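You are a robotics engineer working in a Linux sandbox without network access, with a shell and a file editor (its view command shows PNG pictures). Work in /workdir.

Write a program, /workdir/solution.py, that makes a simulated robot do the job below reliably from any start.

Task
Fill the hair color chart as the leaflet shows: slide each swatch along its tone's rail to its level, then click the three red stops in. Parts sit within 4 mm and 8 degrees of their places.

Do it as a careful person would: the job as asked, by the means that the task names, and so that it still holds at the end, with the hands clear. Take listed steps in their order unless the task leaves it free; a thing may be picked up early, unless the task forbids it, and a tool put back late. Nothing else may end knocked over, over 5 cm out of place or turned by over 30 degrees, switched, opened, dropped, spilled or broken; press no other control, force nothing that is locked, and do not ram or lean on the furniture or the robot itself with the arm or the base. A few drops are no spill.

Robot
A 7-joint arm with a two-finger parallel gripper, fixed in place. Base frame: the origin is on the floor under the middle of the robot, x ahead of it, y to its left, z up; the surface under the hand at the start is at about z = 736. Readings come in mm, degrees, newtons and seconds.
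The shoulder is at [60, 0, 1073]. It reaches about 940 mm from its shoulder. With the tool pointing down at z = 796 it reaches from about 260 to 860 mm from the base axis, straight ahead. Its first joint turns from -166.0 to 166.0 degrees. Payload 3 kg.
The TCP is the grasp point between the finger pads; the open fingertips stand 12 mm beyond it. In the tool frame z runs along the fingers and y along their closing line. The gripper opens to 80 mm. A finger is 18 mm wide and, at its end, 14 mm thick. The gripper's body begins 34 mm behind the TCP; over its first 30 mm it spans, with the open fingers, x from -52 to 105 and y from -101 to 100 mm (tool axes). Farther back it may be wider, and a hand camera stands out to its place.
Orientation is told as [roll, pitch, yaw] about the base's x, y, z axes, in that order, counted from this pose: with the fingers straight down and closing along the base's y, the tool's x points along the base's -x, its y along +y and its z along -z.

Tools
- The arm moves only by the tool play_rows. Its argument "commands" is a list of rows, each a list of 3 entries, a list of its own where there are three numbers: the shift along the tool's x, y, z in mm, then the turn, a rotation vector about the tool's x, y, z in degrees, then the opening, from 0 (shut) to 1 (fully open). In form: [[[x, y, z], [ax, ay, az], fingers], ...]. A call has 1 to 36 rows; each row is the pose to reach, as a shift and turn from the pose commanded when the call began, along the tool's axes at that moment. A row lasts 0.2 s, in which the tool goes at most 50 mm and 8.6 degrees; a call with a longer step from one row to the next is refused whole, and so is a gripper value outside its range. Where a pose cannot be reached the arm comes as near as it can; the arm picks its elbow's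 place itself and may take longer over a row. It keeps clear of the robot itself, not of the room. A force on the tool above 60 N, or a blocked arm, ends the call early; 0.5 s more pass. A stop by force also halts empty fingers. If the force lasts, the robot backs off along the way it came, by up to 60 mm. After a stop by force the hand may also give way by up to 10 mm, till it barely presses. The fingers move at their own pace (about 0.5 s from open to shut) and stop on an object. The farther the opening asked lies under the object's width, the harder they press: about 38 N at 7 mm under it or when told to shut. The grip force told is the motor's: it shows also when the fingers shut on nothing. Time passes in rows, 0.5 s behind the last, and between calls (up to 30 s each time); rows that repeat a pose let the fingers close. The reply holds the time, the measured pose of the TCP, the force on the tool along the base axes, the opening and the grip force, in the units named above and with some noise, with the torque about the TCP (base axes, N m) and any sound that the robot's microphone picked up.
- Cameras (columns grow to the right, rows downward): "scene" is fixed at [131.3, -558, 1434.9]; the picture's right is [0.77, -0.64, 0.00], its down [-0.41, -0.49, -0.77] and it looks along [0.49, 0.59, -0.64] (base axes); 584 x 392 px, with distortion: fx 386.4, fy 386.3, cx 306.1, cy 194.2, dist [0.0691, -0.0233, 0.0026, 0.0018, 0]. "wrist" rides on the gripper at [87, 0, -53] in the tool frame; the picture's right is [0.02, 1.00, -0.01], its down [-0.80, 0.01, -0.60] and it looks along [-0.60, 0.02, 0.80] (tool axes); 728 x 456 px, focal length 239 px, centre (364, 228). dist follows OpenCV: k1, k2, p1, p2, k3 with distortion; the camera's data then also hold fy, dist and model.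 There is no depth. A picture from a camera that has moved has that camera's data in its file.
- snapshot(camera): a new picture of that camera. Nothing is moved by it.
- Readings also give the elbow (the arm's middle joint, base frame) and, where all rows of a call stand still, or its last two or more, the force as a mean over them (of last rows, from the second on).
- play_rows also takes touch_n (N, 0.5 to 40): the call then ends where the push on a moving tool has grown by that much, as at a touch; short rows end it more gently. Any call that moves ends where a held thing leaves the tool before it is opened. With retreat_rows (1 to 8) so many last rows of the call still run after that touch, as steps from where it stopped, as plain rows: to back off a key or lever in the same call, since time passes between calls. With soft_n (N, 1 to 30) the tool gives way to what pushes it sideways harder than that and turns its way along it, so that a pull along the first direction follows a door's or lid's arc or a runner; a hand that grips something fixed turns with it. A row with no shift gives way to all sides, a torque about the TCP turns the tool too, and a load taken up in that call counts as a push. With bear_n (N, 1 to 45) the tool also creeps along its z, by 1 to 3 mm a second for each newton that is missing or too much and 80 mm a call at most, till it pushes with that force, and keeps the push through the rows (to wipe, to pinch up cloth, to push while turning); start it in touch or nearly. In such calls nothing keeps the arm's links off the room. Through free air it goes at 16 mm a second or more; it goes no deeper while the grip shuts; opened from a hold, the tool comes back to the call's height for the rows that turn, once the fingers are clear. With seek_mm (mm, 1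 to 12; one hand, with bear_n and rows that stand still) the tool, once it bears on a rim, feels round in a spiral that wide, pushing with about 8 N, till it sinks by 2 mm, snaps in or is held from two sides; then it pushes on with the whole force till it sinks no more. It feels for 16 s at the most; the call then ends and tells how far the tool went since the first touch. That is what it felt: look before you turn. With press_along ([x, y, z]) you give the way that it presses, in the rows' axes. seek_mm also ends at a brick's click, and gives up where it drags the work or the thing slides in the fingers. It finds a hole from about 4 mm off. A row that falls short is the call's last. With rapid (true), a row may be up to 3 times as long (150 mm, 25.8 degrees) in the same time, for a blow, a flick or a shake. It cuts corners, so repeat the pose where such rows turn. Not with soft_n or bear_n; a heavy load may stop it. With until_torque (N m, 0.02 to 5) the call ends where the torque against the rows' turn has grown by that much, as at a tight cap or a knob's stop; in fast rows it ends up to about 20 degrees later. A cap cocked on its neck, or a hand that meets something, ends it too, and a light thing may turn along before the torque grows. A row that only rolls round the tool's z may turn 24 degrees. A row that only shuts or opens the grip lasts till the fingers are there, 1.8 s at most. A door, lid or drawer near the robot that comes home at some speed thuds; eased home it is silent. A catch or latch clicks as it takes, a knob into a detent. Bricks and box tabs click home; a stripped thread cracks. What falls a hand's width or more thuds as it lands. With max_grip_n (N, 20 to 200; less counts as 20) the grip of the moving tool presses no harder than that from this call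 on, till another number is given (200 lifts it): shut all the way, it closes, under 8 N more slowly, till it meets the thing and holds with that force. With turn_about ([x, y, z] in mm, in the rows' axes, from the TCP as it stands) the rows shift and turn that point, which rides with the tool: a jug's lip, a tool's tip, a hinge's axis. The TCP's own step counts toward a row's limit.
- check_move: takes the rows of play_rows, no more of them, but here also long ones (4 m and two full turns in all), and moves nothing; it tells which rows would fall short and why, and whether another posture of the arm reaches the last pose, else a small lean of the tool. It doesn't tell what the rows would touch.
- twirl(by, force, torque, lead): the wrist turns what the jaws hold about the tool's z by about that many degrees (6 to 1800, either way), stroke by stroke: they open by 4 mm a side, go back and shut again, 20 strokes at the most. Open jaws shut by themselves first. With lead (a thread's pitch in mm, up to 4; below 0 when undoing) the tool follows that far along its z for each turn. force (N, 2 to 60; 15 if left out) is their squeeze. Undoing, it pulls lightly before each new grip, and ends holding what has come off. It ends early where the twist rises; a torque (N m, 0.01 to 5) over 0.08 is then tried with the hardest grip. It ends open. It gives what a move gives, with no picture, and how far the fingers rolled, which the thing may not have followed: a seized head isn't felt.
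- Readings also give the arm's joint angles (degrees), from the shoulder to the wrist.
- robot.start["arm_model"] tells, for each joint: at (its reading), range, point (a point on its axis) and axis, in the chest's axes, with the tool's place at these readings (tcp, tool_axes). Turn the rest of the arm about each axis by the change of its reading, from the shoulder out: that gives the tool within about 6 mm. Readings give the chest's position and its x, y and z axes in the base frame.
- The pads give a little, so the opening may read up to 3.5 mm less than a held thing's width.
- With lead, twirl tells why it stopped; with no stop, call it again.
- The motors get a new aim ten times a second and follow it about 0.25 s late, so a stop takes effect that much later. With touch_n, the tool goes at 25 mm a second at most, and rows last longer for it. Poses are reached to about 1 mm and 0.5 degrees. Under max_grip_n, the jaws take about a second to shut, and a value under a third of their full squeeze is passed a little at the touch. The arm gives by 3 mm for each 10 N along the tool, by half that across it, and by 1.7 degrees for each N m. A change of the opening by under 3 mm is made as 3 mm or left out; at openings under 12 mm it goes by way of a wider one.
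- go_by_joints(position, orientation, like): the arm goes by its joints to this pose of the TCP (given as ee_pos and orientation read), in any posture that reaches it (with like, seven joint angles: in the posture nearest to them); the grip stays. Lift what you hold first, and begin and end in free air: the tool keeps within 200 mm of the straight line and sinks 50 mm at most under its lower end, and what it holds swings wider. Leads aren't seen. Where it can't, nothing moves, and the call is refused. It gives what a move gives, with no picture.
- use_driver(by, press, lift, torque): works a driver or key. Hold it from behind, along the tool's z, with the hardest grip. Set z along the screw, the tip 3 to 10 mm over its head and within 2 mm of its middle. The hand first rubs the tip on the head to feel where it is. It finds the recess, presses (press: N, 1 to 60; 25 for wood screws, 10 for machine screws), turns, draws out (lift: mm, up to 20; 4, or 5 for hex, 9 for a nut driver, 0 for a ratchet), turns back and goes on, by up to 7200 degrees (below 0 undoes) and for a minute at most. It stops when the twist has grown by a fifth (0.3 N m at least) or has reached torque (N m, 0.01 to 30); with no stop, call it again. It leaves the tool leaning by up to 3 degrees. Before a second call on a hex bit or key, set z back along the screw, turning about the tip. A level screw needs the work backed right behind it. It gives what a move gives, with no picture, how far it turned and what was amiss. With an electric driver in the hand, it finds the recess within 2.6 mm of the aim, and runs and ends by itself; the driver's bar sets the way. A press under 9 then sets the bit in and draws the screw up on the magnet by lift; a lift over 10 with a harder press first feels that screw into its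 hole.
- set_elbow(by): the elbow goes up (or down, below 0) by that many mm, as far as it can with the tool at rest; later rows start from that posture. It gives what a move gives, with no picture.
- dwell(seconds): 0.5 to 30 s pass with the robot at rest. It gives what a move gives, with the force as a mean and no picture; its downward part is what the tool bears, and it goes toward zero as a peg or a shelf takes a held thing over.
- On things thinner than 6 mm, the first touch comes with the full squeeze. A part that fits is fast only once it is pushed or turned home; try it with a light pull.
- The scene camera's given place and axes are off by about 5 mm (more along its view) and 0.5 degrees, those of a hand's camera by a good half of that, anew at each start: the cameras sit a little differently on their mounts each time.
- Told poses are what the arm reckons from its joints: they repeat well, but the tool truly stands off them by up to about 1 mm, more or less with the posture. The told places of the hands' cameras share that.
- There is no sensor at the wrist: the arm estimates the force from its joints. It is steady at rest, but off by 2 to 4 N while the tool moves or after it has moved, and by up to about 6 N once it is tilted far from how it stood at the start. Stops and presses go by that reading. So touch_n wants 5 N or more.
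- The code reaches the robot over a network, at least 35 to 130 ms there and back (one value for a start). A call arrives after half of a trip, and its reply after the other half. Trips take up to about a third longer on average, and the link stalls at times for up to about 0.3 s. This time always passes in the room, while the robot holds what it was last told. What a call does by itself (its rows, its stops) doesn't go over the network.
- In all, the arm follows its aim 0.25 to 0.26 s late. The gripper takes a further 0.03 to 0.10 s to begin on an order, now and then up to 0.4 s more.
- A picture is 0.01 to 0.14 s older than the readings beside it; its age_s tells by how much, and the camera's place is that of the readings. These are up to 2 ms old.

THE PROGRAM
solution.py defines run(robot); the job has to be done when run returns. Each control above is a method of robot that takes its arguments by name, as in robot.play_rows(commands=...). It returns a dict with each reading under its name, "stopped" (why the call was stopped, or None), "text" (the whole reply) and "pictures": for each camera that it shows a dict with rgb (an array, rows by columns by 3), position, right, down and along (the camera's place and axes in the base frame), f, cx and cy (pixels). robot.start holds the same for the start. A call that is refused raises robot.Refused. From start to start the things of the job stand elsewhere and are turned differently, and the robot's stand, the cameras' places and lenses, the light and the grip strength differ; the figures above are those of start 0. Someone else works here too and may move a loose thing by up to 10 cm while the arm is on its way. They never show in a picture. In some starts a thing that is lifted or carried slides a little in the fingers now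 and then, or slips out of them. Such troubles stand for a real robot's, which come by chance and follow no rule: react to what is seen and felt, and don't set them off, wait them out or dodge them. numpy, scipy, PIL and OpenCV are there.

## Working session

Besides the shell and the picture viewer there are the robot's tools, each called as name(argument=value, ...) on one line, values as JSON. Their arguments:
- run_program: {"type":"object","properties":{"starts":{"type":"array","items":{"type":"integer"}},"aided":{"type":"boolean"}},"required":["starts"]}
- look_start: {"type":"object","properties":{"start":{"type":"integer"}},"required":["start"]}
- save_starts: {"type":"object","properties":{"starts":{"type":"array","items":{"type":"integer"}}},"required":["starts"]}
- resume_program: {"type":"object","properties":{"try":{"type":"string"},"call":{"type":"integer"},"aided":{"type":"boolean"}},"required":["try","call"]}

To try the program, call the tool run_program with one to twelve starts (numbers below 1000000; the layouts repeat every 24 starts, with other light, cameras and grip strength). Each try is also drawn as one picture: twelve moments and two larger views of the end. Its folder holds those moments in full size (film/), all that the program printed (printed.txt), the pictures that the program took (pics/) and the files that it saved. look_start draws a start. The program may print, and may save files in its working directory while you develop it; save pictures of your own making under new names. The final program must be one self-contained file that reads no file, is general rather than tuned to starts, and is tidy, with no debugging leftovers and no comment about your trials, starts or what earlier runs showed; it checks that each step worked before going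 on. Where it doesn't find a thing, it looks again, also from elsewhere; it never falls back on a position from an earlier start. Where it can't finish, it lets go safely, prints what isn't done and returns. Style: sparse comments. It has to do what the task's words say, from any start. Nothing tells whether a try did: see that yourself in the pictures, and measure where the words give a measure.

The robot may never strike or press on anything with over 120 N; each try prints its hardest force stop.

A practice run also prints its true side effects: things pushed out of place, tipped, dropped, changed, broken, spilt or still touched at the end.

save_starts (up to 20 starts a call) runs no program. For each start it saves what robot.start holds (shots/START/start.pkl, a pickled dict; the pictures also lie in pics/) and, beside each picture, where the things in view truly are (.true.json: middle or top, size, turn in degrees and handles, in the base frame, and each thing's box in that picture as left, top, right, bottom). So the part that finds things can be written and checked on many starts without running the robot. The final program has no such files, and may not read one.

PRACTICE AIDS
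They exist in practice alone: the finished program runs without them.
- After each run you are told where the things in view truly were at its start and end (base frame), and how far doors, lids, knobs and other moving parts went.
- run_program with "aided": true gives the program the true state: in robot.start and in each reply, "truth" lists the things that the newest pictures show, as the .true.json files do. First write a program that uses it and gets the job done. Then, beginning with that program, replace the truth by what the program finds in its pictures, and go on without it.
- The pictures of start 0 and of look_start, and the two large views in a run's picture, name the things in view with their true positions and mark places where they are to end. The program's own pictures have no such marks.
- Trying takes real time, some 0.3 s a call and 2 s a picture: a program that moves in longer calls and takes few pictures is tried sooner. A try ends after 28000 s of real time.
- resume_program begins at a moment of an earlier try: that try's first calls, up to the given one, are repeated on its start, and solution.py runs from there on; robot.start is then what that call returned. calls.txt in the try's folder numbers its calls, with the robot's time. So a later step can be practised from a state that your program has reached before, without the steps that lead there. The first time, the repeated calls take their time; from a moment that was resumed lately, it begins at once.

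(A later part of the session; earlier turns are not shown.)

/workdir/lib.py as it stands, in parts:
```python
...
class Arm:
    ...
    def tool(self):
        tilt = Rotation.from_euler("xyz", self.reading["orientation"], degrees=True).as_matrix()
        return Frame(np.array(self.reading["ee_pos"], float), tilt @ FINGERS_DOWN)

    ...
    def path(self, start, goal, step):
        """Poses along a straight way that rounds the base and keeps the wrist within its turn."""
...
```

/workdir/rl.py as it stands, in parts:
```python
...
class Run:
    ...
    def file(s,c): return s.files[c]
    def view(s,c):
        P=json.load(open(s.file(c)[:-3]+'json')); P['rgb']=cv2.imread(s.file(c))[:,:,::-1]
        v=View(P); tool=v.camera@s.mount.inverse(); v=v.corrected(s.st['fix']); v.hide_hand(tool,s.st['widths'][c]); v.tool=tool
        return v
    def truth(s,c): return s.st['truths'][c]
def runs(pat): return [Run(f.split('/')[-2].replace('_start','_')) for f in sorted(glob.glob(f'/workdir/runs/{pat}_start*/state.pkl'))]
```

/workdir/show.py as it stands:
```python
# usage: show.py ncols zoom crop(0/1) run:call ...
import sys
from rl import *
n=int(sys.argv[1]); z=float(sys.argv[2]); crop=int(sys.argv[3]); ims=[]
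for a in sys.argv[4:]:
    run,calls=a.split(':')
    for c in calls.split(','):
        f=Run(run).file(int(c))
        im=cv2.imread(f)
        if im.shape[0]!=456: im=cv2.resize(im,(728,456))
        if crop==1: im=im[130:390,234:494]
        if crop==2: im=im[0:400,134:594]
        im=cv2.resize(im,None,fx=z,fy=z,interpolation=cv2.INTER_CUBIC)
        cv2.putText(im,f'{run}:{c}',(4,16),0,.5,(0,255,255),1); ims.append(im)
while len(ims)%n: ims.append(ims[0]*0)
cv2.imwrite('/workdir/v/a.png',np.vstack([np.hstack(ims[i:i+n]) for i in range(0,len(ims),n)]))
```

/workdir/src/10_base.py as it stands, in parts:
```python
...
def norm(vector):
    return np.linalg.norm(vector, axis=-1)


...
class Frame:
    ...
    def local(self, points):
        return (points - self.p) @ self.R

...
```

run_program(starts=[1,2,5,6,7,8,9,10], aided=true)

```text
start 1: the program ran to its end; ended at 516 s after 360 calls; force stops 0; side effects: swatchn is still touched; picture: runs/011_start1/film.png
truly, at the start (base frame, mm): color chart board middle [649.0, 161.0, 749.0], turned -99.0 degrees; hair swatch middle [636.0, 382.0, 750.0], turned 112.0 degrees; hair swatch middle [580.0, -139.0, 750.0], turned 38.0 degrees; hair swatch middle [535.0, -205.0, 750.0], turned 90.0 degrees; hair swatch middle [512.0, 427.0, 750.0], turned -30.0 degrees; hair swatch middle [364.0, 476.0, 750.0], turned -25.0 degrees; hair swatch middle [574.0, 545.0, 750.0], turned 104.0 degrees; hair swatch middle [476.0, -139.0, 750.0], turned 26.0 degrees; hair swatch middle [455.0, 223.0, 750.0], turned -131.0 degrees; hair swatch middle [655.0, -47.0, 750.0], turned 29.0 degrees; hair swatch middle [426.0, 36.0, 750.0], turned 32.0 degrees; hair swatch middle [727.0, 366.0, 750.0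], turned 166.0 degrees; hair swatch middle [386.0, -90.0, 750.0], turned -92.0 degrees; rail stop middle [764.0, -98.0, 750.0], turned 94.0 degrees; rail stop middle [781.0, 500.0, 750.0], turned 161.0 degrees; rail stop middle [658.0, -331.0, 750.0], turned -133.0 degrees
truly, at the end (base frame, mm): color chart board middle [649.0, 161.0, 749.0], turned -99.0 degrees; hair swatch middle [723.0, 203.0, 763.0], turned -99.0 degrees; hair swatch middle [648.0, 216.0, 763.0], turned -99.0 degrees; hair swatch middle [574.0, 228.0, 763.0], turned -100.0 degrees; hair swatch middle [717.0, 171.0, 763.0], turned -100.0 degrees; hair swatch middle [643.0, 183.0, 763.0], turned -100.0 degrees; hair swatch middle [569.0, 195.0, 763.0], turned -100.0 degrees; hair swatch middle [711.0, 138.0, 763.0], turned -100.0 degrees; hair swatch middle [638.0, 150.0, 763.0], turned -99.0 degrees; hair swatch middle [563.0, 163.0, 763.0], turned -100.0 degrees; hair swatch middle [703.0, 77.0, 763.0], turned -100.0 degrees; hair swatch middle [727.0, 366.0, 750.0], turned 166.0 degrees; hair swatch middle [386.0, -90.0, 750.0], turned -92.0 degrees; rail stop middle [764.0, -98.0, 750.0], turned 94.0 degrees; rail stop middle [658.0, -331.0, 750.0], turned -133.0 degrees; color chart leaflet middle [932.0, 192.0, 880.0], turned -89.0 degrees
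Not done: [('9N', 'N'), ('9C', 'C'), ('9V', 'V'), ('stop', 'N'), ('stop', 'C'), ('stop', 'V')] it doesn't go into the pocket
calls 360 real 566 troubles [" 358 ! fit it doesn't go into the pocket"]

start 2: the program ran to its end; ended at 596 s after 417 calls; force stops 0; side effects: none; picture: runs/011_start2/film.png
truly, at the start (base frame, mm): color chart board middle [658.0, 30.0, 761.0], turned -103.0 degrees; hair swatch middle [718.0, 224.0, 762.0], turned 27.0 degrees; hair swatch middle [605.0, -165.0, 762.0], turned 65.0 degrees; hair swatch middle [633.0, -435.0, 762.0], turned -33.0 degrees; hair swatch middle [531.0, -414.0, 762.0], turned -135.0 degrees; hair swatch middle [697.0, 556.0, 762.0], turned 169.0 degrees; hair swatch middle [639.0, 230.0, 762.0], turned -107.0 degrees; hair swatch middle [549.0, 341.0, 762.0], turned 117.0 degrees; hair swatch middle [744.0, -272.0, 762.0], turned -146.0 degrees; hair swatch middle [485.0, -279.0, 762.0], turned 72.0 degrees; hair swatch middle [396.0, 33.0, 762.0], turned -166.0 degrees; hair swatch middle [442.0, -80.0, 762.0], turned 66.0 degrees; hair swatch middle [630.0, -275.0, 762.0], turned -117.0 degrees; rail stop middle [419.0, -240.0, 762.0], turned 7.0 degrees; rail stop middle [621.0, 326.0, 762.0], turned -170.0 degrees; rail stop middle [434.0, -154.0, 762.0], turned 173.0 degrees
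truly, at the end (base frame, mm): color chart board middle [658.0, 31.0, 761.0], turned -103.0 degrees; hair swatch middle [732.0, 67.0, 774.0], turned -103.0 degrees; hair swatch middle [660.0, 83.0, 774.0], turned -103.0 degrees; hair swatch middle [589.0, 99.0, 774.0], turned -103.0 degrees; hair swatch middle [724.0, 36.0, 774.0], turned -103.0 degrees; hair swatch middle [654.0, 52.0, 774.0], turned -103.0 degrees; hair swatch middle [582.0, 68.0, 774.0], turned -103.0 degrees; hair swatch middle [718.0, 5.0, 774.0], turned -103.0 degrees; hair swatch middle [646.0, 21.0, 774.0], turned -103.0 degrees; hair swatch middle [576.0, 37.0, 774.0], turned -103.0 degrees; hair swatch middle [711.0, -26.0, 774.0], turned -103.0 degrees; hair swatch middle [639.0, -10.0, 774.0], turned -103.0 degrees; hair swatch middle [568.0, 6.0, 774.0], turned -103.0 degrees; rail stop middle [582.0, -32.0, 774.0], turned 77.0 degrees; rail stop middle [724.0, -64.0, 774.0], turned 77.0 degrees; rail stop middle [653.0, -48.0, 774.0], turned 77.0 degrees
calls 417 real 638 troubles []

start 5: the program ran to its end; ended at 112 s after 74 calls; force stops 0; side effects: none; picture: runs/011_start5/film.png
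truly, at the start (base frame, mm): color chart board middle [636.0, -67.0, 747.0], turned -99.0 degrees; hair swatch middle [657.0, -316.0, 748.0], turned -147.0 degrees; hair swatch middle [344.0, 244.0, 748.0], turned -164.0 degrees; hair swatch middle [748.0, -410.0, 748.0], turned -94.0 degrees; hair swatch middle [584.0, 267.0, 748.0], turned 55.0 degrees; hair swatch middle [710.0, 262.0, 748.0], turned 103.0 degrees; hair swatch middle [457.0, 219.0, 748.0], turned -97.0 degrees; hair swatch middle [462.0, -289.0, 748.0], turned -105.0 degrees; hair swatch middle [570.0, -368.0, 748.0], turned 151.0 degrees; hair swatch middle [718.0, 130.0, 748.0], turned 97.0 degrees; hair swatch middle [588.0, -260.0, 748.0], turned 179.0 degrees; hair swatch middle [645.0, 192.0, 748.0], turned 76.0 degrees; hair swatch middle [678.0, -415.0, 748.0], turned -178.0 degrees; rail stop middle [705.0, -240.0, 748.0], turned -119.0 degrees; rail stop middle [572.0, 367.0, 748.0], turned 32.0 degrees; rail stop middle [382.0, -333.0, 748.0], turned -50.0 degrees
truly, at the end (base frame, mm): color chart board middle [636.0, -67.0, 747.0], turned -99.0 degrees; hair swatch middle [710.0, -22.0, 761.0], turned -99.0 degrees; hair swatch middle [444.0, 93.0, 748.0], turned -136.0 degrees; hair swatch middle [748.0, -410.0, 748.0], turned -94.0 degrees; hair swatch middle [584.0, 267.0, 748.0], turned 55.0 degrees; hair swatch middle [710.0, 262.0, 748.0], turned 103.0 degrees; hair swatch middle [457.0, 219.0, 748.0], turned -97.0 degrees; hair swatch middle [462.0, -289.0, 748.0], turned -105.0 degrees; hair swatch middle [570.0, -368.0, 748.0], turned 151.0 degrees; hair swatch middle [718.0, 130.0, 748.0], turned 97.0 degrees; hair swatch middle [588.0, -260.0, 748.0], turned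 179.0 degrees; hair swatch middle [645.0, 192.0, 748.0], turned 76.0 degrees; hair swatch middle [678.0, -415.0, 748.0], turned -178.0 degrees; rail stop middle [705.0, -240.0, 748.0], turned -119.0 degrees; rail stop middle [572.0, 367.0, 748.0], turned 32.0 degrees; rail stop middle [382.0, -333.0, 748.0], turned -50.0 degrees
Not done: [('3C', 'C'), ('3V', 'V'), ('5N', 'N'), ('5C', 'C'), ('5V', 'V'), ('7N', 'N'), ('7C', 'C'), ('7V', 'V'), ('9N', 'N'), ('9C', 'C'), ('9V', 'V'), ('stop', 'N'), ('stop', 'C'), ('stop', 'V')] the arm was stopped on its way
calls 74 real 113 troubles ['  72 ! fit the arm was stopped on its way']

start 6: the program ran to its end; ended at 608 s after 431 calls; force stops 0; side effects: chart stop is still touched; picture: runs/011_start6/film.png
truly, at the start (base frame, mm): color chart board middle [644.0, 54.0, 744.0], turned -76.0 degrees; hair swatch middle [628.0, -321.0, 745.0], turned -24.0 degrees; hair swatch middle [638.0, 380.0, 745.0], turned 40.0 degrees; hair swatch middle [396.0, 310.0, 745.0], turned -151.0 degrees; hair swatch middle [839.0, 284.0, 745.0], turned 14.0 degrees; hair swatch middle [516.0, 460.0, 745.0], turned -122.0 degrees; hair swatch middle [512.0, -327.0, 745.0], turned 128.0 degrees; hair swatch middle [720.0, 254.0, 745.0], turned -90.0 degrees; hair swatch middle [714.0, 332.0, 745.0], turned -104.0 degrees; hair swatch middle [470.0, 171.0, 745.0], turned -164.0 degrees; hair swatch middle [444.0, -107.0, 745.0], turned -157.0 degrees; hair swatch middle [686.0, -226.0, 745.0], turned -138.0 degrees; hair swatch middle [421.0, 1.0, 745.0], turned -12.0 degrees; rail stop middle [353.0, -137.0, 745.0], turned -120.0 degrees; rail stop middle [615.0, 203.0, 745.0], turned 133.0 degrees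; rail stop middle [743.0, -134.0, 745.0], turned 32.0 degrees
truly, at the end (base frame, mm): color chart board middle [644.0, 55.0, 744.0], turned -76.0 degrees; hair swatch middle [691.0, 118.0, 756.0], turned -76.0 degrees; hair swatch middle [622.0, 101.0, 756.0], turned -76.0 degrees; hair swatch middle [555.0, 83.0, 756.0], turned -76.0 degrees; hair swatch middle [698.0, 88.0, 756.0], turned -76.0 degrees; hair swatch middle [630.0, 71.0, 756.0], turned -76.0 degrees; hair swatch middle [562.0, 54.0, 756.0], turned -76.0 degrees; hair swatch middle [705.0, 59.0, 756.0], turned -76.0 degrees; hair swatch middle [637.0, 41.0, 756.0], turned -76.0 degrees; hair swatch middle [570.0, 24.0, 756.0], turned -76.0 degrees; hair swatch middle [713.0, 29.0, 756.0], turned -76.0 degrees; hair swatch middle [645.0, 11.0, 756.0], turned -76.0 degrees; hair swatch middle [578.0, -6.0, 756.0], turned -76.0 degrees; rail stop middle [606.0, -32.0, 756.0], turned 104.0 degrees; rail stop middle [673.0, -14.0, 756.0], turned -76.0 degrees; rail stop middle [741.0, 3.0, 756.0], turned 104.0 degrees
Not done: [('stop', 'V')] it doesn't click
calls 431 real 640 troubles [" 429 ! fit it doesn't click"]

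start 7: the program ran to its end; ended at 231 s after 155 calls; force stops 0; side effects: none; picture: runs/011_start7/film.png
truly, at the start (base frame, mm): color chart board middle [663.0, 116.0, 745.0], turned -101.0 degrees; hair swatch middle [582.0, -61.0, 746.0], turned 171.0 degrees; hair swatch middle [734.0, 562.0, 746.0], turned 42.0 degrees; hair swatch middle [527.0, 567.0, 746.0], turned -55.0 degrees; hair swatch middle [435.0, -225.0, 746.0], turned 173.0 degrees; hair swatch middle [432.0, 292.0, 746.0], turned -8.0 degrees; hair swatch middle [721.0, -62.0, 746.0], turned -98.0 degrees; hair swatch middle [619.0, 469.0, 746.0], turned 111.0 degrees; hair swatch middle [651.0, -268.0, 746.0], turned -151.0 degrees; hair swatch middle [750.0, -133.0, 746.0], turned 99.0 degrees; hair swatch middle [632.0, 313.0, 746.0], turned -89.0 degrees; hair swatch middle [536.0, -142.0, 746.0], turned -51.0 degrees; hair swatch middle [460.0, 193.0, 746.0], turned -171.0 degrees; rail stop middle [622.0, -124.0, 746.0], turned -28.0 degrees; rail stop middle [432.0, 372.0, 746.0], turned 33.0 degrees; rail stop middle [478.0, 36.0, 746.0], turned 76.0 degrees
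truly, at the end (base frame, mm): color chart board middle [663.0, 116.0, 745.0], turned -101.0 degrees; hair swatch middle [735.0, 154.0, 759.0], turned -101.0 degrees; hair swatch middle [665.0, 169.0, 759.0], turned -101.0 degrees; hair swatch middle [592.0, 184.0, 759.0], turned -101.0 degrees; hair swatch middle [729.0, 122.0, 759.0], turned -101.0 degrees; hair swatch middle [484.0, 268.0, 746.0], turned -9.0 degrees; hair swatch middle [721.0, -62.0, 746.0], turned -98.0 degrees; hair swatch middle [619.0, 469.0, 746.0], turned 111.0 degrees; hair swatch middle [651.0, -268.0, 746.0], turned -151.0 degrees; hair swatch middle [750.0, -133.0, 746.0], turned 99.0 degrees; hair swatch middle [632.0, 313.0, 746.0], turned -89.0 degrees; hair swatch middle [536.0, -142.0, 746.0], turned -51.0 degrees; hair swatch middle [460.0, 193.0, 746.0], turned -171.0 degrees; rail stop middle [622.0, -124.0, 746.0], turned -28.0 degrees; rail stop middle [432.0, 372.0, 746.0], turned 33.0 degrees
Not done: [('5C', 'C'), ('5V', 'V'), ('7N', 'N'), ('7C', 'C'), ('7V', 'V'), ('9N', 'N'), ('9C', 'C'), ('9V', 'V'), ('stop', 'N'), ('stop', 'C'), ('stop', 'V')] the fingers don't hold it
calls 155 real 247 troubles [" 153 ! fit the fingers don't hold it"]

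start 8: the program ran to its end; ended at 492 s after 351 calls; force stops 0; side effects: none; picture: runs/011_start8/film.png
truly, at the start (base frame, mm): color chart board middle [497.0, 488.0, 760.0], turned 116.0 degrees; hair swatch middle [119.0, 543.0, 761.0], turned 25.0 degrees; hair swatch middle [353.0, 687.0, 761.0], turned 62.0 degrees; hair swatch middle [393.0, 126.0, 761.0], turned 62.0 degrees; hair swatch middle [630.0, 324.0, 761.0], turned 173.0 degrees; hair swatch middle [453.0, 752.0, 761.0], turned -170.0 degrees; hair swatch middle [254.0, 745.0, 761.0], turned -83.0 degrees; hair swatch middle [712.0, 208.0, 761.0], turned -161.0 degrees; hair swatch middle [584.0, 146.0, 761.0], turned -118.0 degrees; hair swatch middle [471.0, 264.0, 761.0], turned -155.0 degrees; hair swatch middle [100.0, 752.0, 761.0], turned 42.0 degrees; hair swatch middle [274.0, 397.0, 761.0], turned 68.0 degrees; hair swatch middle [215.0, 624.0, 761.0], turned -126.0 degrees; rail stop middle [621.0, 19.0, 761.0], turned 122.0 degrees; rail stop middle [104.0, 626.0, 761.0], turned -9.0 degrees; rail stop middle [437.0, 211.0, 761.0], turned 117.0 degrees
truly, at the end (base frame, mm): color chart board middle [497.0, 488.0, 760.0], turned 116.0 degrees; hair swatch middle [465.0, 419.0, 772.0], turned 116.0 degrees; hair swatch middle [526.0, 449.0, 772.0], turned 116.0 degrees; hair swatch middle [587.0, 478.0, 772.0], turned 116.0 degrees; hair swatch middle [452.0, 446.0, 772.0], turned 116.0 degrees; hair swatch middle [513.0, 475.0, 772.0], turned 116.0 degrees; hair swatch middle [574.0, 505.0, 772.0], turned 116.0 degrees; hair swatch middle [439.0, 472.0, 772.0], turned 116.0 degrees; hair swatch middle [501.0, 502.0, 772.0], turned 116.0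 degrees; hair swatch middle [561.0, 531.0, 772.0], turned 115.0 degrees; hair swatch middle [427.0, 499.0, 772.0], turned 115.0 degrees; hair swatch middle [487.0, 529.0, 772.0], turned 116.0 degrees; hair swatch middle [234.0, 678.0, 762.0], turned -134.0 degrees; rail stop middle [621.0, 19.0, 761.0], turned 122.0 degrees; rail stop middle [104.0, 626.0, 761.0], turned -9.0 degrees; rail stop middle [437.0, 211.0, 761.0], turned 117.0 degrees
Not done: [('9V', 'V'), ('stop', 'N'), ('stop', 'C'), ('stop', 'V')] the arm was stopped on its way
calls 351 real 516 troubles [' 349 ! fit the arm was stopped on its way']

start 9: the program ran to its end; ended at 369 s after 246 calls; force stops 0; side effects: swatchn is still touched; picture: runs/011_start9/film.png
truly, at the start (base frame, mm): color chart board middle [523.0, 452.0, 750.0], turned -44.0 degrees; hair swatch middle [692.0, 267.0, 750.0], turned -142.0 degrees; hair swatch middle [470.0, 685.0, 750.0], turned 133.0 degrees; hair swatch middle [286.0, 709.0, 750.0], turned -96.0 degrees; hair swatch middle [419.0, 760.0, 750.0], turned -140.0 degrees; hair swatch middle [432.0, 227.0, 750.0], turned 42.0 degrees; hair swatch middle [763.0, 346.0, 750.0], turned 119.0 degrees; hair swatch middle [153.0, 437.0, 750.0], turned -125.0 degrees; hair swatch middle [635.0, 172.0, 750.0], turned 10.0 degrees; hair swatch middle [738.0, 92.0, 750.0], turned 125.0 degrees; hair swatch middle [617.0, 82.0, 750.0], turned -160.0 degrees; hair swatch middle [370.0, 572.0, 750.0], turned -44.0 degrees; hair swatch middle [128.0, 670.0, 750.0], turned -81.0 degrees; rail stop middle [523.0, 18.0, 751.0], turned 42.0 degrees; rail stop middle [331.0, 352.0, 751.0], turned 113.0 degrees; rail stop middle [701.0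, 380.0, 751.0], turned 58.0 degrees
truly, at the end (base frame, mm): color chart board middle [523.0, 452.0, 750.0], turned -44.0 degrees; hair swatch middle [530.0, 534.0, 762.0], turned -44.0 degrees; hair swatch middle [478.0, 481.0, 762.0], turned -44.0 degrees; hair swatch middle [428.0, 429.0, 762.0], turned -44.0 degrees; hair swatch middle [552.0, 512.0, 763.0], turned -44.0 degrees; hair swatch middle [501.0, 459.0, 762.0], turned -44.0 degrees; hair swatch middle [451.0, 407.0, 762.0], turned -44.0 degrees; hair swatch middle [620.0, 449.0, 763.0], turned -44.0 degrees; hair swatch middle [635.0, 172.0, 750.0], turned 10.0 degrees; hair swatch middle [738.0, 92.0, 750.0], turned 125.0 degrees; hair swatch middle [617.0, 82.0, 750.0], turned -160.0 degrees; hair swatch middle [370.0, 572.0, 750.0], turned -44.0 degrees; rail stop middle [523.0, 18.0, 751.0], turned 42.0 degrees; rail stop middle [331.0, 352.0, 751.0], turned 113.0 degrees; rail stop middle [701.0, 380.0, 751.0], turned 58.0 degrees; color chart leaflet middle [656.0, 724.0, 877.0], turned -48.0 degrees
Not done: [('7N', 'N'), ('7C', 'C'), ('7V', 'V'), ('9N', 'N'), ('9C', 'C'), ('9V', 'V'), ('stop', 'N'), ('stop', 'C'), ('stop', 'V')] it doesn't go into the pocket
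calls 246 real 389 troubles [" 244 ! fit it doesn't go into the pocket"]

start 10: the program ran to its end; ended at 449 s after 320 calls; force stops 0; side effects: swatchc is still touched; picture: runs/011_start10/film.png
truly, at the start (base frame, mm): color chart board middle [463.0, 509.0, 752.0], turned -32.0 degrees; hair swatch middle [692.0, 371.0, 753.0], turned -113.0 degrees; hair swatch middle [255.0, 399.0, 753.0], turned -80.0 degrees; hair swatch middle [277.0, 633.0, 753.0], turned -85.0 degrees; hair swatch middle [680.0, 62.0, 753.0], turned -38.0 degrees; hair swatch middle [336.0, 715.0, 753.0], turned -52.0 degrees; hair swatch middle [168.0, 698.0, 753.0], turned -38.0 degrees; hair swatch middle [749.0, 203.0, 753.0], turned 22.0 degrees; hair swatch middle [403.0, 815.0, 753.0], turned -141.0 degrees; hair swatch middle [161.0, 544.0, 753.0], turned 97.0 degrees; hair swatch middle [590.0, 371.0, 753.0], turned 62.0 degrees; hair swatch middle [209.0, 842.0, 753.0], turned 156.0 degrees; hair swatch middle [427.0, 235.0, 753.0], turned -46.0 degrees; rail stop middle [507.0, 214.0, 753.0], turned -159.0 degrees; rail stop middle [80.0, 731.0, 753.0], turned -103.0 degrees; rail stop middle [801.0, 391.0, 753.0], turned 61.0 degrees
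truly, at the end (base frame, mm): color chart board middle [463.0, 509.0, 752.0], turned -32.0 degrees; hair swatch middle [452.0, 593.0, 766.0], turned -32.0 degrees; hair swatch middle [412.0, 529.0, 766.0], turned -32.0 degrees; hair swatch middle [372.0, 465.0, 766.0], turned -32.0 degrees; hair swatch middle [481.0, 576.0, 766.0], turned -32.0 degrees; hair swatch middle [440.0, 511.0, 766.0], turned -32.0 degrees; hair swatch middle [400.0, 447.0, 766.0], turned -32.0 degrees; hair swatch middle [509.0, 558.0, 766.0], turned -32.0 degrees; hair swatch middle [468.0, 493.0, 766.0], turned -32.0 degrees; hair swatch middle [428.0, 429.0, 766.0], turned -33.0 degrees; hair swatch middle [537.0, 540.0, 766.0], turned -33.0 degrees; hair swatch middle [56.0, 657.0, 830.0], turned 116.0 degrees; hair swatch middle [427.0, 235.0, 753.0], turned -46.0 degrees; rail stop middle [507.0, 214.0, 753.0], turned -159.0 degrees; rail stop middle [80.0, 731.0, 753.0], turned -103.0 degrees; rail stop middle [801.0, 391.0, 753.0], turned 61.0 degrees
Not done: [('9C', 'C'), ('9V', 'V'), ('stop', 'N'), ('stop', 'C'), ('stop', 'V')] there is no room to put it down
calls 320 real 484 troubles [' 318 ! fit there is no room to put it down']
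```

```bash
cd /workdir && c() { cut -c1-${2:-175} | sed 's/stopped in row/STOP/; s/the force on the tool changed by as much a/touch/'; }; echo 1; grep -n "" runs/011_start1/log.txt | tail -62 | head -24 | cut -d: -f2- | c; echo 5; tail -11 runs/011_start5/log.txt | c; echo 8; tail -7 runs/011_start8/log.txt | c; echo 7; tail -13 runs/011_start7/log.txt | c; echo 9; grep -E "snap|> " runs/011_start9/log.txt | tail -13 | c
```

```text
1
 309 < recognize <9N [414.4  54.5 764. ] 32 s=0.95 up=[0.0, 0.0, 1.0]>
 309 < examine <9N [414.4  54.5 764. ] 32 s=0.95 up=[0.0, 0.0, 1.0]>
 309 < find <9N [414.4  54.5 764. ] 32 s=0.95 up=[0.0, 0.0, 1.0]>
 309 > choose_grasp <9N [414.4  54.5 764. ] 32 s=0.95 up=[0.0, 0.0, 1.0]> N
 309 < choose_grasp [G([0.  0.  0.6] yaw0 lean0 w13 o28),True]
 309 > pick <9N [414.4  54.5 764. ] 32 s=0.95 up=[0.0, 0.0, 1.0]> G([0.  0.  0.6] yaw0 lean0 w13 o28)
 310    play 5 [68.8 -1.5 48. ]  -> [413.9, 54.8, 786.1] [0.1, 0.0, 32.4] F [-1.2, 1.0, 1.0] w 27.6   t 464.9
 311    play 2 [-0.3 -0.6  0.1]  -> [414.9, 54.4, 785.7] [0.1, 0.0, 32.4] F [-1.0, 0.2, 1.2] w 27.6   t 465.9
 312    play 6 [ 0.4  0.3 21.1] 8 -> [414.7, 54.7, 764.4] [0.1, 0.0, 32.4] F [-1.4, -0.1, 0.5] w 27.6   t 467.6
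 313    play 5 [0. 0. 0.]  -> [414.7, 54.7, 764.5] [0.1, 0.0, 32.4] F [-1.3, 0.0, 0.7] w 8.4   t 469.4
 314    snap wrist
 315    play 2 [  0.   0. -30.]  -> [414.3, 54.5, 794.9] [0.1, 0.0, 32.4] F [-1.0, 0.8, -0.4] w 8.4   t 470.5
 315 > lower_into_pocket N
 316    play 21 [-267.2 -153.5  -25.4]  -> [722.3, 67.7, 820.1] [0.1, 0.0, -99.6] F [-1.3, 1.5, -0.2] w 8.4   t 475.2
 317    snap wrist
 317 > board_is_in_place view
 317 < board_is_in_place True
 318    play 4 [ 0.1 -0.  31.2]  -> [722.1, 67.7, 788.9] [0.1, 0.1, -99.6] F [-0.5, 1.1, -0.1] w 8.4   t 476.7
 319    play 3 [0.1 0.2 1. ]  -> [722.0, 67.9, 787.8] [0.1, 0.0, -99.6] F [-0.7, 0.3, 0.4] w 8.4   t 477.9
 320    snap wrist
 321    play 8 [-0.  -0.  15.9] 6 -> [723.1, 67.9, 780.7] [0.1, 0.0, -99.6] F [-0.2, 1.6, 1.7] w 8.4  STOP 7: touch t 479.9
 322    play 1 [0.2 1.1 0. ]  -> [723.1, 67.9, 780.7] [0.1, 0.0, -99.6] F [0.0, 1.6, 1.1] w 8.4   t 480.7
 323    play 5 [-0.  -0.   8.8] 6 -> [724.2, 68.4, 780.9] [0.1, 0.0, -99.5] F [-2.2, 0.6, -0.2] w 8.4  STOP 4: touch t 482.1
 324    play 1 [0.7 1.  0. ]  -> [724.2, 68.3, 780.9] [0.1, 0.0, -99.6] F [-2.2, 0.6, -0.6] w 8.4   t 482.8
5
  67    play 2 [-0.4  0.8 -0.4]  -> [350.4, 222.6, 783.9] [-0.1, 0.0, 16.4] F [-0.1, -1.2, 2.6] w 28.3   t 104.3
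  68    play 6 [ 0.2 -0.9 21.9] 8 -> [351.3, 221.5, 761.9] [-0.1, 0.0, 16.3] F [-1.5, -0.3, 1.8] w 28.3   t 106.1
  69    play 5 [0. 0. 0.]  -> [350.8, 221.7, 762.0] [-0.1, 0.0, 16.3] F [-1.6, -0.4, 1.2] w 8.3   t 108.2
  70    snap wrist
  71    play 2 [  0.   0. -30.]  -> [350.7, 221.2, 792.2] [-0.1, 0.0, 16.3] F [-1.0, -1.2, 0.7] w 8.3   t 109.3
  71 > lower_into_pocket C
  72    play 15 [-171.  -435.9  -25.8]  -> [501.3, 25.0, 818.0] [0.0, -0.1, 50.6] F [-0.8, -2.4, 0.9] w 0.0  STOP 8: the held thing left the tool; the commande t 111
  72 ! lower_into_pocket the arm was stopped on its way
  72 ! fit the arm was stopped on its way
  73    snap wrist
  74    snap scene
8
 348    play 2 [  0.   0. -30.]  -> [230.9, 611.2, 805.4] [0.0, 0.0, -125.8] F [-1.0, 0.6, -1.4] w 7.7   t 490.5
 348 > lower_into_pocket V
 349    play 19 [139.  252.1 -24. ]  -> [277.1, 605.7, 829.7] [-0.2, -0.1, -145.3] F [-1.6, 0.9, -1.4] w 0.0  STOP 4: the held thing left the tool; the commande t 49
 349 ! lower_into_pocket the arm was stopped on its way
 349 ! fit the arm was stopped on its way
 350    snap wrist
 351    snap scene
7
 149 < examine <5C [435.4 312.8 759.3] -8 s=0.94 up=[0.0, 0.0, 1.0]>
 149 < find <5C [435.4 312.8 759.3] -8 s=0.94 up=[0.0, 0.0, 1.0]>
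 149 > choose_grasp <5C [435.4 312.8 759.3] -8 s=0.94 up=[0.0, 0.0, 1.0]> C
 149 < choose_grasp [G([0.  0.  0.9] yaw-180 lean0 w12 o27),True]
 149 > pick <5C [435.4 312.8 759.3] -8 s=0.94 up=[0.0, 0.0, 1.0]> G([0.  0.  0.9] yaw-180 lean0 w12 o27)
 150    play 5 [56.6  2.8 50. ]  -> [435.9, 313.0, 780.6] [0.1, 0.0, 172.1] F [-1.2, 0.3, 0.2] w 27.3   t 226.6
 151    play 2 [-0.5  0.3 -0.7]  -> [434.9, 312.6, 781.6] [0.1, 0.1, 172.1] F [-0.9, 0.3, 0.1] w 27.3   t 227.6
 152    play 6 [ 0.4 -0.2 21.4] 8 -> [435.9, 312.9, 760.3] [0.1, 0.0, 172.1] F [0.1, -0.6, 0.4] w 27.3   t 229.4
 153    play 5 [0. 0. 0.]  -> [435.8, 313.0, 760.3] [0.1, 0.0, 172.1] F [0.4, -1.0, 0.3] w 0.0   t 231.1
 153 ! pick the fingers don't hold it
 153 ! fit the fingers don't hold it
 154    snap wrist
 155    snap scene
9
 234    play 1 [ 0.2 -0.7  0. ]  -> [641.2, 457.9, 787.9] [-0.1, 0.1, 136.0] F [-2.2, 0.4, -0.4] w 8.3   t 357.9
 235    play 8 [-0.   0.  15.6] 6 -> [641.7, 458.2, 787.9] [-0.1, 0.1, 136.0] F [-1.9, 0.9, 0.7] w 8.3  STOP 3: touch t 359.2
 236    play 1 [ 0.1 -0.6  0. ]  -> [641.7, 458.3, 787.9] [-0.1, 0.1, 136.0] F [-1.8, 0.9, 0.3] w 8.3   t 360.1
 237    play 3 [-10.    1.7  -0.4]  -> [633.4, 463.9, 788.2] [-0.1, 0.1, 136.0] F [-1.1, 0.4, 0.1] w 8.3   t 361.3
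 238    snap wrist
 239    play 8 [-0.   0.  15.9] 6 -> [633.7, 463.7, 780.9] [-0.1, 0.1, 136.0] F [-2.5, 1.2, 0.4] w 8.3  STOP 7: touch t 363.4
 240    play 1 [ 0.4 -0.1  0. ]  -> [633.8, 463.7, 780.9] [-0.1, 0.1, 136.0] F [-2.4, 1.1, 0.1] w 8.3   t 364.2
 241    play 5 [-0.   0.   8.6] 6 -> [634.2, 464.1, 781.0] [-0.1, 0.1, 136.0] F [-1.8, 0.8, 0.1] w 8.3  STOP 4: touch t 365.6
 242    play 1 [ 0.1 -0.6  0. ]  -> [634.2, 464.1, 781.0] [-0.1, 0.1, 136.0] F [-1.8, 0.8, -0.3] w 8.3   t 366.4
 243    play 5 [-0.   0.   8.7] 6 -> [634.7, 464.5, 780.9] [-0.1, 0.1, 136.0] F [-2.4, 0.5, -0.1] w 8.3  STOP 4: touch t 367.8
 244    play 1 [ 0.1 -0.6  0. ]  -> [634.7, 464.4, 780.9] [-0.1, 0.1, 136.0] F [-2.3, 0.5, -0.2] w 8.3   t 368.6
 245    snap wrist
 246    snap scene
```

```bash
cd /workdir && c() { cut -c1-${2:-175} | sed 's/stopped in row/STOP/; s/the force on the tool changed by as much a/touch/'; }; for s in 6 2; do echo $s; grep -B2 -A14 "> click" runs/011_start$s/log.txt | awk '/let_go/{s=1} /^--/{s=0} !s' | c; done; grep -c is_bare runs/011_start10/log.txt; grep "is_bare" runs/011_start10/log.txt | tail -8; grep -h "< is_bare" runs/011*/log.txt | awk '{print $4}' | sort | uniq -c
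```

```text
6
 365    snap wrist
 366    play 9 [ 0.  -0.  16.1] 6 -> [741.6, 3.8, 767.3] [0.1, 0.0, 104.3] F [-1.1, -1.4, 0.4] w 10.6  STOP 8: touch t 517.7
 366 > click
 367    play 1 [ 0.  -0.   2.5]  -> [741.7, 3.8, 767.2] [0.1, 0.0, 104.4] F [-3.7, -1.4, 4.8] w 10.6   t 518.5
 368    play 1 [-0.1  0.4  2.5]  -> [741.4, 3.5, 766.2] [0.0, 0.0, 104.3] F [-3.8, -0.8, 7.9] w 10.6 snap  t 519.3
 369    play 1 [-0.5 -1.2 -3.9]  -> [741.4, 3.6, 766.2] [0.0, 0.0, 104.3] F [-3.6, -2.2, 0.4] w 10.6   t 520.1
--
 392    snap wrist
 393    play 8 [ 0.   0.  15.6] 6 -> [673.8, -14.0, 767.4] [-0.1, -0.1, 104.3] F [2.0, -2.2, 0.2] w 10.6  STOP 8: touch t 559.4
 393 > click
 394    play 1 [0.  0.  2.5]  -> [673.9, -14.1, 767.1] [-0.1, -0.1, 104.4] F [-0.4, -2.3, 5.5] w 10.6   t 560.1
 395    play 1 [-0.1  0.4  2.5]  -> [673.7, -14.5, 766.3] [-0.1, -0.2, 104.3] F [0.7, -3.4, 7.7] w 10.6 snap  t 560.9
 396    play 1 [ 1.2 -0.3 -3.9]  -> [673.7, -14.5, 766.3] [-0.1, -0.2, 104.3] F [2.2, -2.1, 0.1] w 10.6   t 561.9
--
 417    snap wrist
 418    play 9 [ 0.   0.  16.3] 6 -> [605.3, -31.9, 765.6] [0.0, 0.0, 104.2] F [1.0, -3.6, -0.7] w 10.6 snap STOP 7: touch t 597
 418 > click
 419    play 1 [0.  0.  2.5]  -> [605.4, -31.8, 765.6] [0.0, 0.1, 104.3] F [-1.1, -2.7, 5.6] w 10.6   t 598.6
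 420    play 1 [-0.2  0.3  2.5]  -> [605.4, -31.8, 765.6] [0.0, 0.1, 104.3] F [-1.8, -4.6, 9.2] w 10.6   t 599.4
 421    play 1 [0.  0.5 2.5]  -> [605.4, -31.8, 765.6] [0.0, 0.1, 104.3] F [-4.6, -4.5, 15.9] w 10.6   t 600.2
 422    play 1 [-0.1  0.9  2.5]  -> [605.3, -31.8, 765.6] [-0.1, 0.1, 104.3] F [-4.0, -3.8, 20.1] w 10.6   t 601.0
 423    play 1 [-0.2  0.8  2.5]  -> [605.3, -31.8, 765.6] [-0.2, 0.1, 104.3] F [-4.0, -3.0, 26.2] w 10.6   t 601.8
 424    play 1 [-0.3  0.8  2.5]  -> [605.3, -31.8, 765.6] [-0.3, 0.2, 104.3] F [-2.1, -4.2, 29.6] w 10.6   t 602.6
 425    play 1 [-0.   0.5  2.5]  -> [605.3, -31.8, 765.6] [-0.4, 0.2, 104.3] F [-5.2, -4.1, 36.6] w 10.6   t 603.4
 426    play 1 [-0.2  1.   2.5]  -> [605.3, -31.8, 765.6] [-0.5, 0.3, 104.3] F [-4.8, -3.1, 40.4] w 10.6   t 604.1
 427    play 1 [-0.3  0.9  2.5]  -> [605.3, -31.8, 765.6] [-0.7, 0.3, 104.3] F [-4.0, -2.7, 44.0] w 10.6   t 604.9
 428    play 1 [-0.4  0.8  2.5]  -> [605.3, -31.8, 765.5] [-0.9, 0.4, 104.3] F [-3.9, -3.5, 50.0] w 10.6   t 605.7
 429    play 6 [  2.   -6.4 -24.9]  -> [605.4, -31.7, 765.5] [-0.3, 0.3, 104.5] F [1.6, -3.0, -1.7] w 10.6   t 607.5
 429 ! click it doesn't click
 429 ! fit it doesn't click
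 430    snap wrist
2
 348    snap wrist
 349    play 9 [ 0.   0.  16.4] 6 -> [724.4, -63.5, 785.8] [0.0, -0.2, 77.0] F [0.4, -1.7, 0.3] w 10.8  STOP 7: touch t 513.1
 349 > click
 350    play 1 [0.  0.  2.5]  -> [724.6, -63.5, 785.6] [-0.2, -0.2, 77.0] F [0.2, -1.3, 5.7] w 10.8   t 513.9
 351    play 1 [-0.1  0.   2.5]  -> [724.7, -63.6, 785.6] [-0.2, -0.2, 77.0] F [-0.8, -1.2, 9.1] w 10.8   t 514.6
 352    play 1 [-0.   0.2  2.5]  -> [725.0, -63.8, 785.6] [-0.2, -0.2, 77.1] F [-2.7, -1.1, 13.1] w 10.8   t 515.4
 353    play 1 [0.  0.5 2.5]  -> [724.4, -63.8, 784.4] [-0.1, 0.0, 77.0] F [-2.5, -2.7, 17.6] w 10.8 snap  t 516.2
 354    play 2 [ 0.8 -1.8 -8.6]  -> [724.4, -63.8, 784.4] [0.0, 0.0, 77.0] F [-0.1, -1.4, 1.6] w 10.8   t 517.1
--
 377    snap wrist
 378    play 8 [-0.  0. 16.] 6 -> [653.6, -48.0, 784.6] [0.0, 0.2, 77.3] F [1.5, 0.1, 0.7] w 10.8  STOP 8: touch t 548.7
 378 > click
 379    play 1 [-0.   0.   2.5]  -> [653.6, -48.1, 784.4] [0.0, 0.2, 77.3] F [-0.5, -0.4, 6.6] w 10.8   t 549.5
 380    play 1 [0.2 0.3 2.5]  -> [653.4, -48.1, 783.6] [0.1, 0.2, 77.3] F [-3.4, -0.4, 9.9] w 10.8 snap  t 550.2
 381    play 1 [ 0. -0. -4.]  -> [653.4, -48.1, 783.6] [0.0, 0.2, 77.3] F [1.4, -0.4, 1.7] w 10.8   t 551.0
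--
 404    snap wrist
 405    play 8 [-0.   0.  15.6] 6 -> [582.0, -31.4, 785.4] [-0.1, 0.0, 77.1] F [0.5, -2.0, 0.9] w 10.8  STOP 7: touch t 583.3
 405 > click
 406    play 1 [-0.   0.   2.5]  -> [582.3, -31.5, 785.2] [-0.1, 0.0, 77.1] F [-1.2, -2.1, 7.5] w 10.8   t 584.1
 407    play 1 [0.1 0.3 2.5]  -> [582.3, -31.6, 785.1] [-0.1, 0.0, 77.2] F [-3.7, -1.8, 12.5] w 10.8   t 584.9
 408    play 1 [0.1 0.7 2.5]  -> [582.0, -31.6, 784.1] [-0.2, 0.1, 77.1] F [-3.7, -3.5, 15.9] w 10.8 snap  t 585.6
 409    play 2 [ 0.2 -1.1 -6.2]  -> [582.0, -31.6, 784.2] [-0.1, 0.0, 77.1] F [0.7, -1.4, 1.5] w 10.8   t 586.6
26
 312 > is_bare view F[281.1 664.2 766.7]y156
 312 < is_bare False
 314 > is_bare view F[133.7 655.9 766.7]y156
 314 < is_bare False
 316 > is_bare view F[224.2 639.2 766.7]y156
 316 < is_bare False
 318 > is_bare view F[ 87.7 659.4 766.7]y116
 318 < is_bare False
     12 False
     13 True
```

```bash
cd /workdir && grep -E " snap | > " runs/011_start9/log.txt | tail -13 | cut -c1-60; python show.py 4 1.7 1 011_1:314,317,320,359 011_9:201,204,207,245 2>&1 | tail -1
```

```text
 195 > choose_grasp <7N [170.2 424.7 764.3] -125 s=0.95 up=[
 195 > pick <7N [170.2 424.7 764.3] -125 s=0.95 up=[0.0, 0.0
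 200    snap wrist
 201 > lower_into_pocket N
 203    snap wrist
 203 > board_is_in_place view
 206    snap wrist
 214    snap wrist
 222    snap wrist
 230    snap wrist
 238    snap wrist
 245    snap wrist
 246    snap scene
KeyError: 201
```

```bash
cd /workdir && python show.py 4 1.7 1 011_1:314,317,320,359 011_9:200,203,206,245 && cp v/a.png v/b.png && python show.py 3 0.8 0 011_5:73 011_8:350 011_10:312,314,316,320
```

```text
(no output)
```

View /workdir/v/b.png

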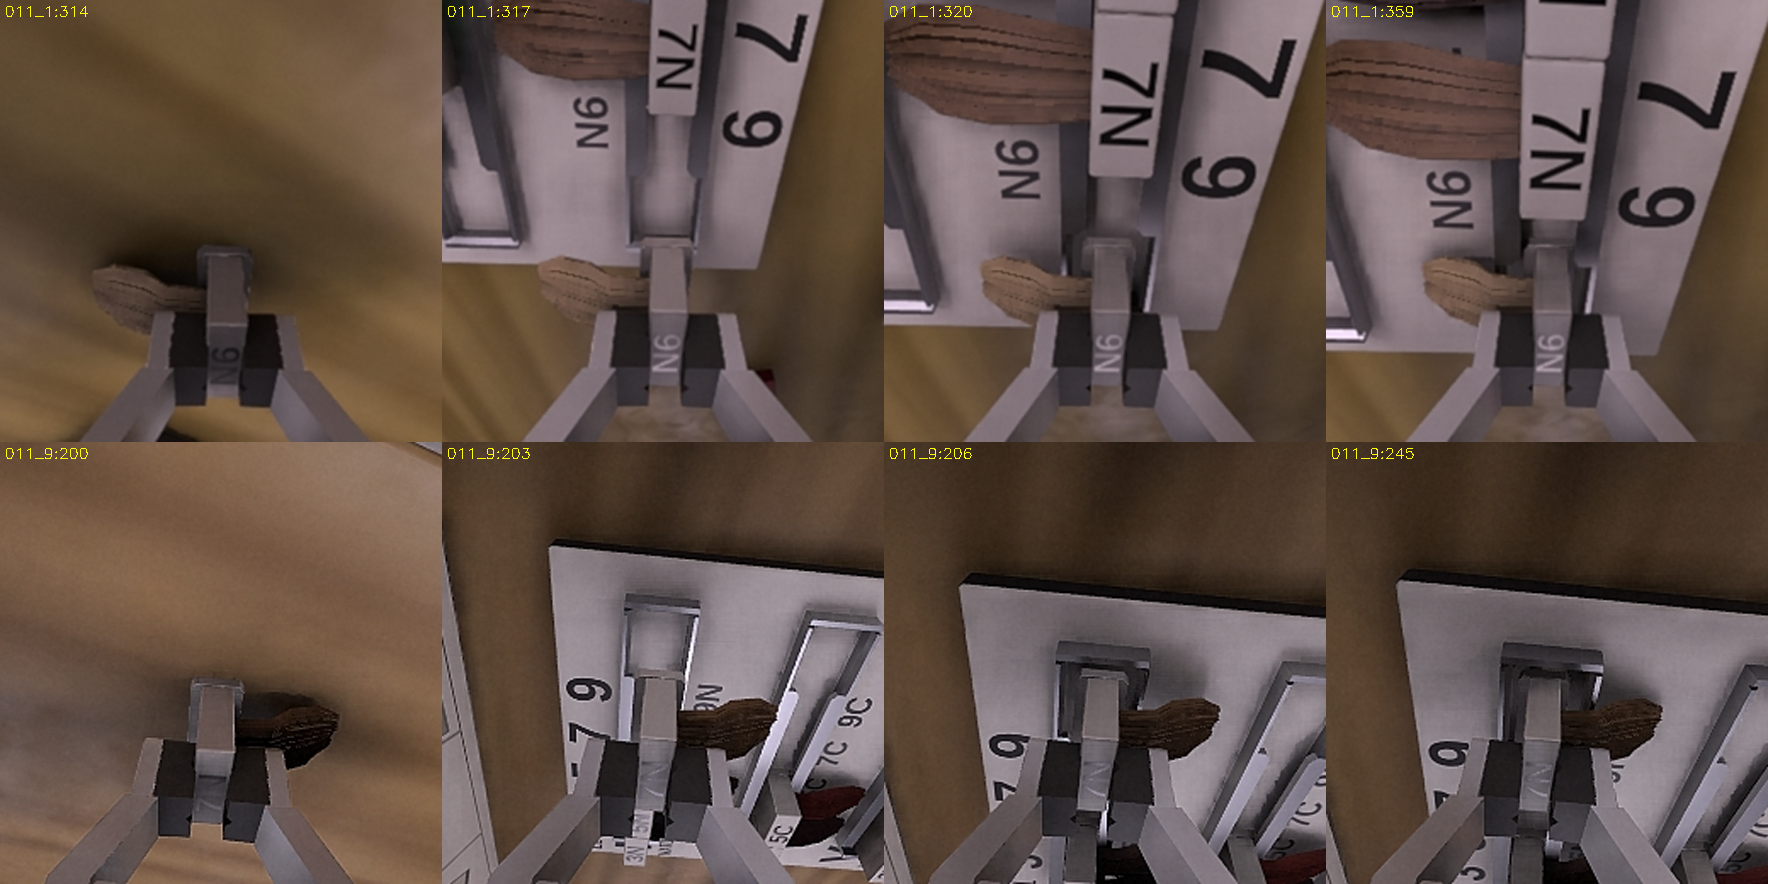

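View /workdir/v/a.png

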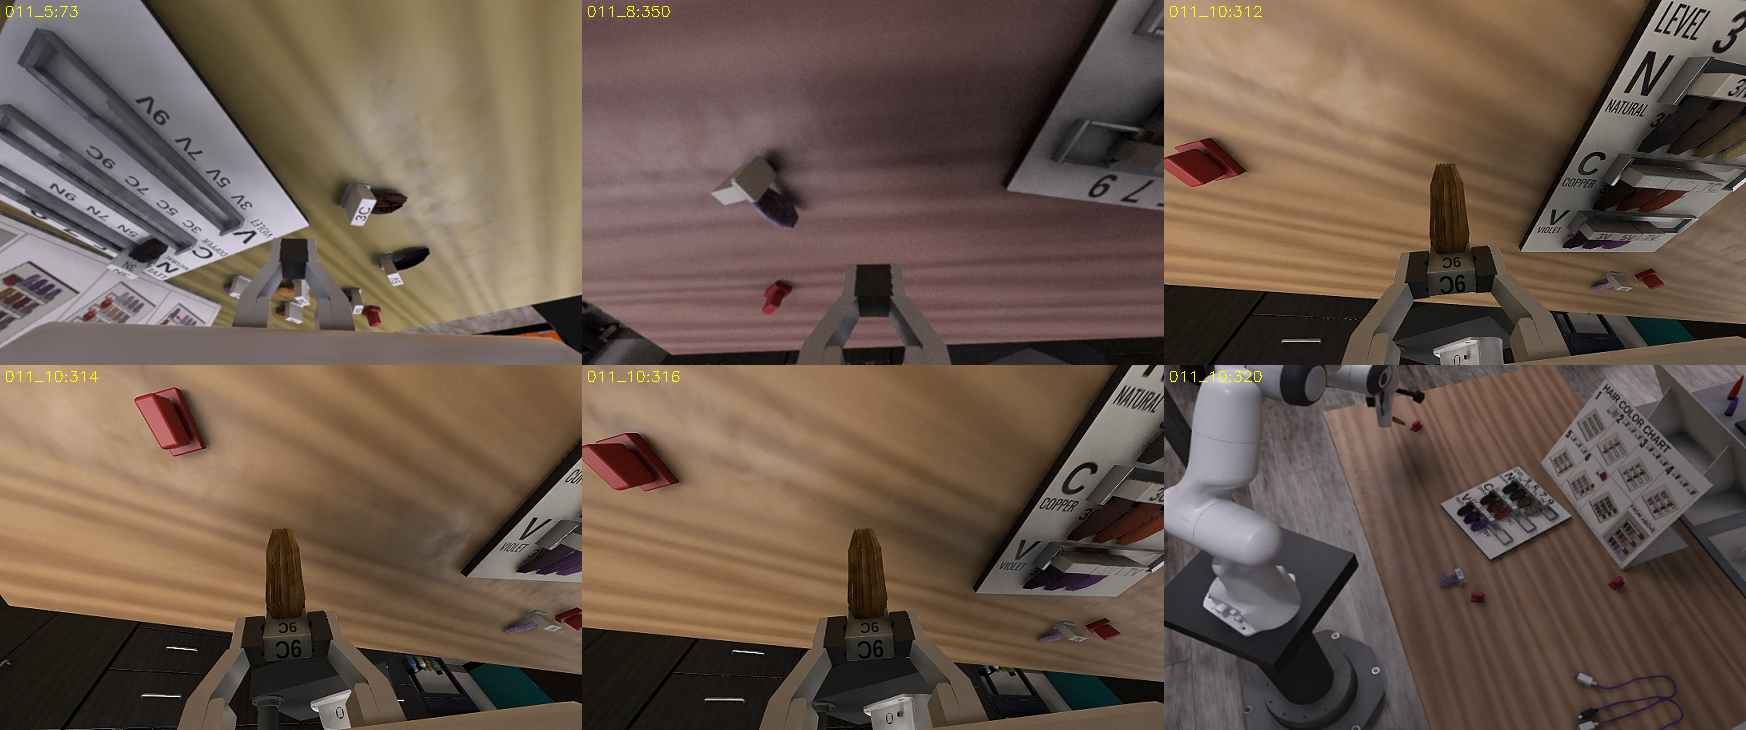

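```bash
cd /workdir && python - <<'E'
from rl import *
R=Run('011_8')
for c in (350,351):
    print([t for t in R.truth(c) if abs(t['centre'][0]-234)<30])
im=cv2.imread(R.file(350))[170:310,140:300]; 
im2=cv2.imread(sorted(glob.glob(R.dir+'/film/*'))[-1]); print(sorted(glob.glob(R.dir+'/film/*'))[-3:],im2.shape)
cv2.imwrite('v/a.png',cv2.resize(im,None,fx=5,fy=5,interpolation=cv2.INTER_CUBIC))
for n,cs in (('011_1',(314,317,320)),('011_9',(200,203,206))):
    R=Run(n)
    for c in cs:
        v=R.view(c); t=min(R.truth(c),key=lambda t:norm(t['centre']-v.tool.p)); print(n,c,v.tool.local(np.array(t['centre'])),t['tilt'],t['yaw'])
E
grep -h "held thing" runs/011_start8/log.txt; python - <<'E'
import sys; sys.path.insert(0,'/workdir')
from rl import *
# in-hand drift for every carry
for R in runs('01[01]'):
    out=[];ref=None
    for i,l in enumerate(R.lines):
        if ' snap wrist' in l:
            c=int(l.split()[0])
            if R.st['widths'][c]>14 or R.st['widths'][c]<3: ref=None; continue
            v=R.view(c); t=min(R.truth(c),key=lambda t:norm(t['centre']-v.tool.p)); q=v.tool.local(np.array(t['centre']))
            if ref is None: ref=q
            elif norm(q-ref)>1.6 or t['tilt']>1: out.append((c,(q-ref).round(1).tolist(),t['tilt'])); ref=q
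    print(R.name,out)
E
```

```text
[{'name': 'hair swatch', 'centre': [234.0, 678.0, 763.0], 'size': [30.0, 60.0, 24.0], 'yaw': -140.0, 'tilt': 91, 'foot_top_z': [746.0, 781.0]}]
[{'name': 'hair swatch', 'centre': [234.0, 678.0, 762.0], 'size': [30.0, 60.0, 24.0], 'yaw': -134.0, 'tilt': 91, 'foot_top_z': [744.0, 781.0]}]
['/workdir/runs/011_start8/film/09_358s.png', '/workdir/runs/011_start8/film/10_441s.png', '/workdir/runs/011_start8/film/11_492s.png'] (400, 640, 3)
011_1 314 [  0.62 -23.14  14.66] 0 32.0
011_1 317 [  0.28 -23.07  18.07] 0 -100.0
011_1 320 [  0.55 -22.65  18.05] 0 -100.0
011_9 200 [ 0.74 21.65 14.53] 0 -125.0
011_9 203 [ 0.43 21.65 18.7 ] 1 -44.0
011_9 206 [ 0.69 22.11 18.87] 1 -44.0
 349    play 19 [139.  252.1 -24. ]  -> [277.1, 605.7, 829.7] [-0.2, -0.1, -145.3] F [-1.6, 0.9, -1.4] w 0.0  stopped in row 4: the held thing left the tool; the commande t 491.8
010_0 [(73, [1.5, -0.4, 0.4], 0), (96, [1.5, -1.7, -0.3], 31), (111, [1.0, -1.1, -0.6], 1), (226, [-2.6, 0.7, -0.6], 0), (272, [1.7, 0.9, -0.2], 0)]
010_3 []
010_4 [(73, [-2.4, 1.5, -0.4], 0), (96, [-1.3, 1.1, 0.4], 0), (134, [-1.9, 1.1, -0.4], 0), (157, [-3.7, 0.6, 0.1], 0), (180, [-1.6, -0.5, -0.2], 42), (195, [-1.4, 1.6, 0.6], 0), (218, [-2.1, 1.9, -0.0], 0), (241, [-3.4, 1.6, -0.8], 0), (264, [1.6, 0.5, 0.2], 0), (279, [-1.9, 1.8, 0.4], 0)]
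011_1 [(53, [-0.1, 1.9, -0.8], 0), (91, [-1.3, 1.2, 0.6], 0), (195, [-0.6, 1.3, -1.1], 1), (317, [-0.3, 0.1, 3.4], 0)]
011_10 [(211, [0.2, -1.2, -0.4], 50)]
011_2 [(372, [140.5, -27.7, 46.1], 0), (374, [-140.6, 28.6, -82.0], 0), (377, [22.1, 4.6, 62.7], 0), (399, [-9.7, -13.8, -176.2], 0), (401, [-9.6, 24.9, 110.0], 0), (404, [5.1, -35.3, -45.9], 0)]
011_5 []Traceback (most recent call last):
  File "<stdin>", line 10, in <module>
  File "/workdir/rl.py", line 16, in view
    P=json.load(open(s.file(c)[:-3]+'json')); P['rgb']=cv2.imread(s.file(c))[:,:,::-1]
                     ~~~~~~^^^
  File "/workdir/rl.py", line 14, in file
    def file(s,c): return s.files[c]
                          ~~~~~~~^^^
KeyError: 430
```

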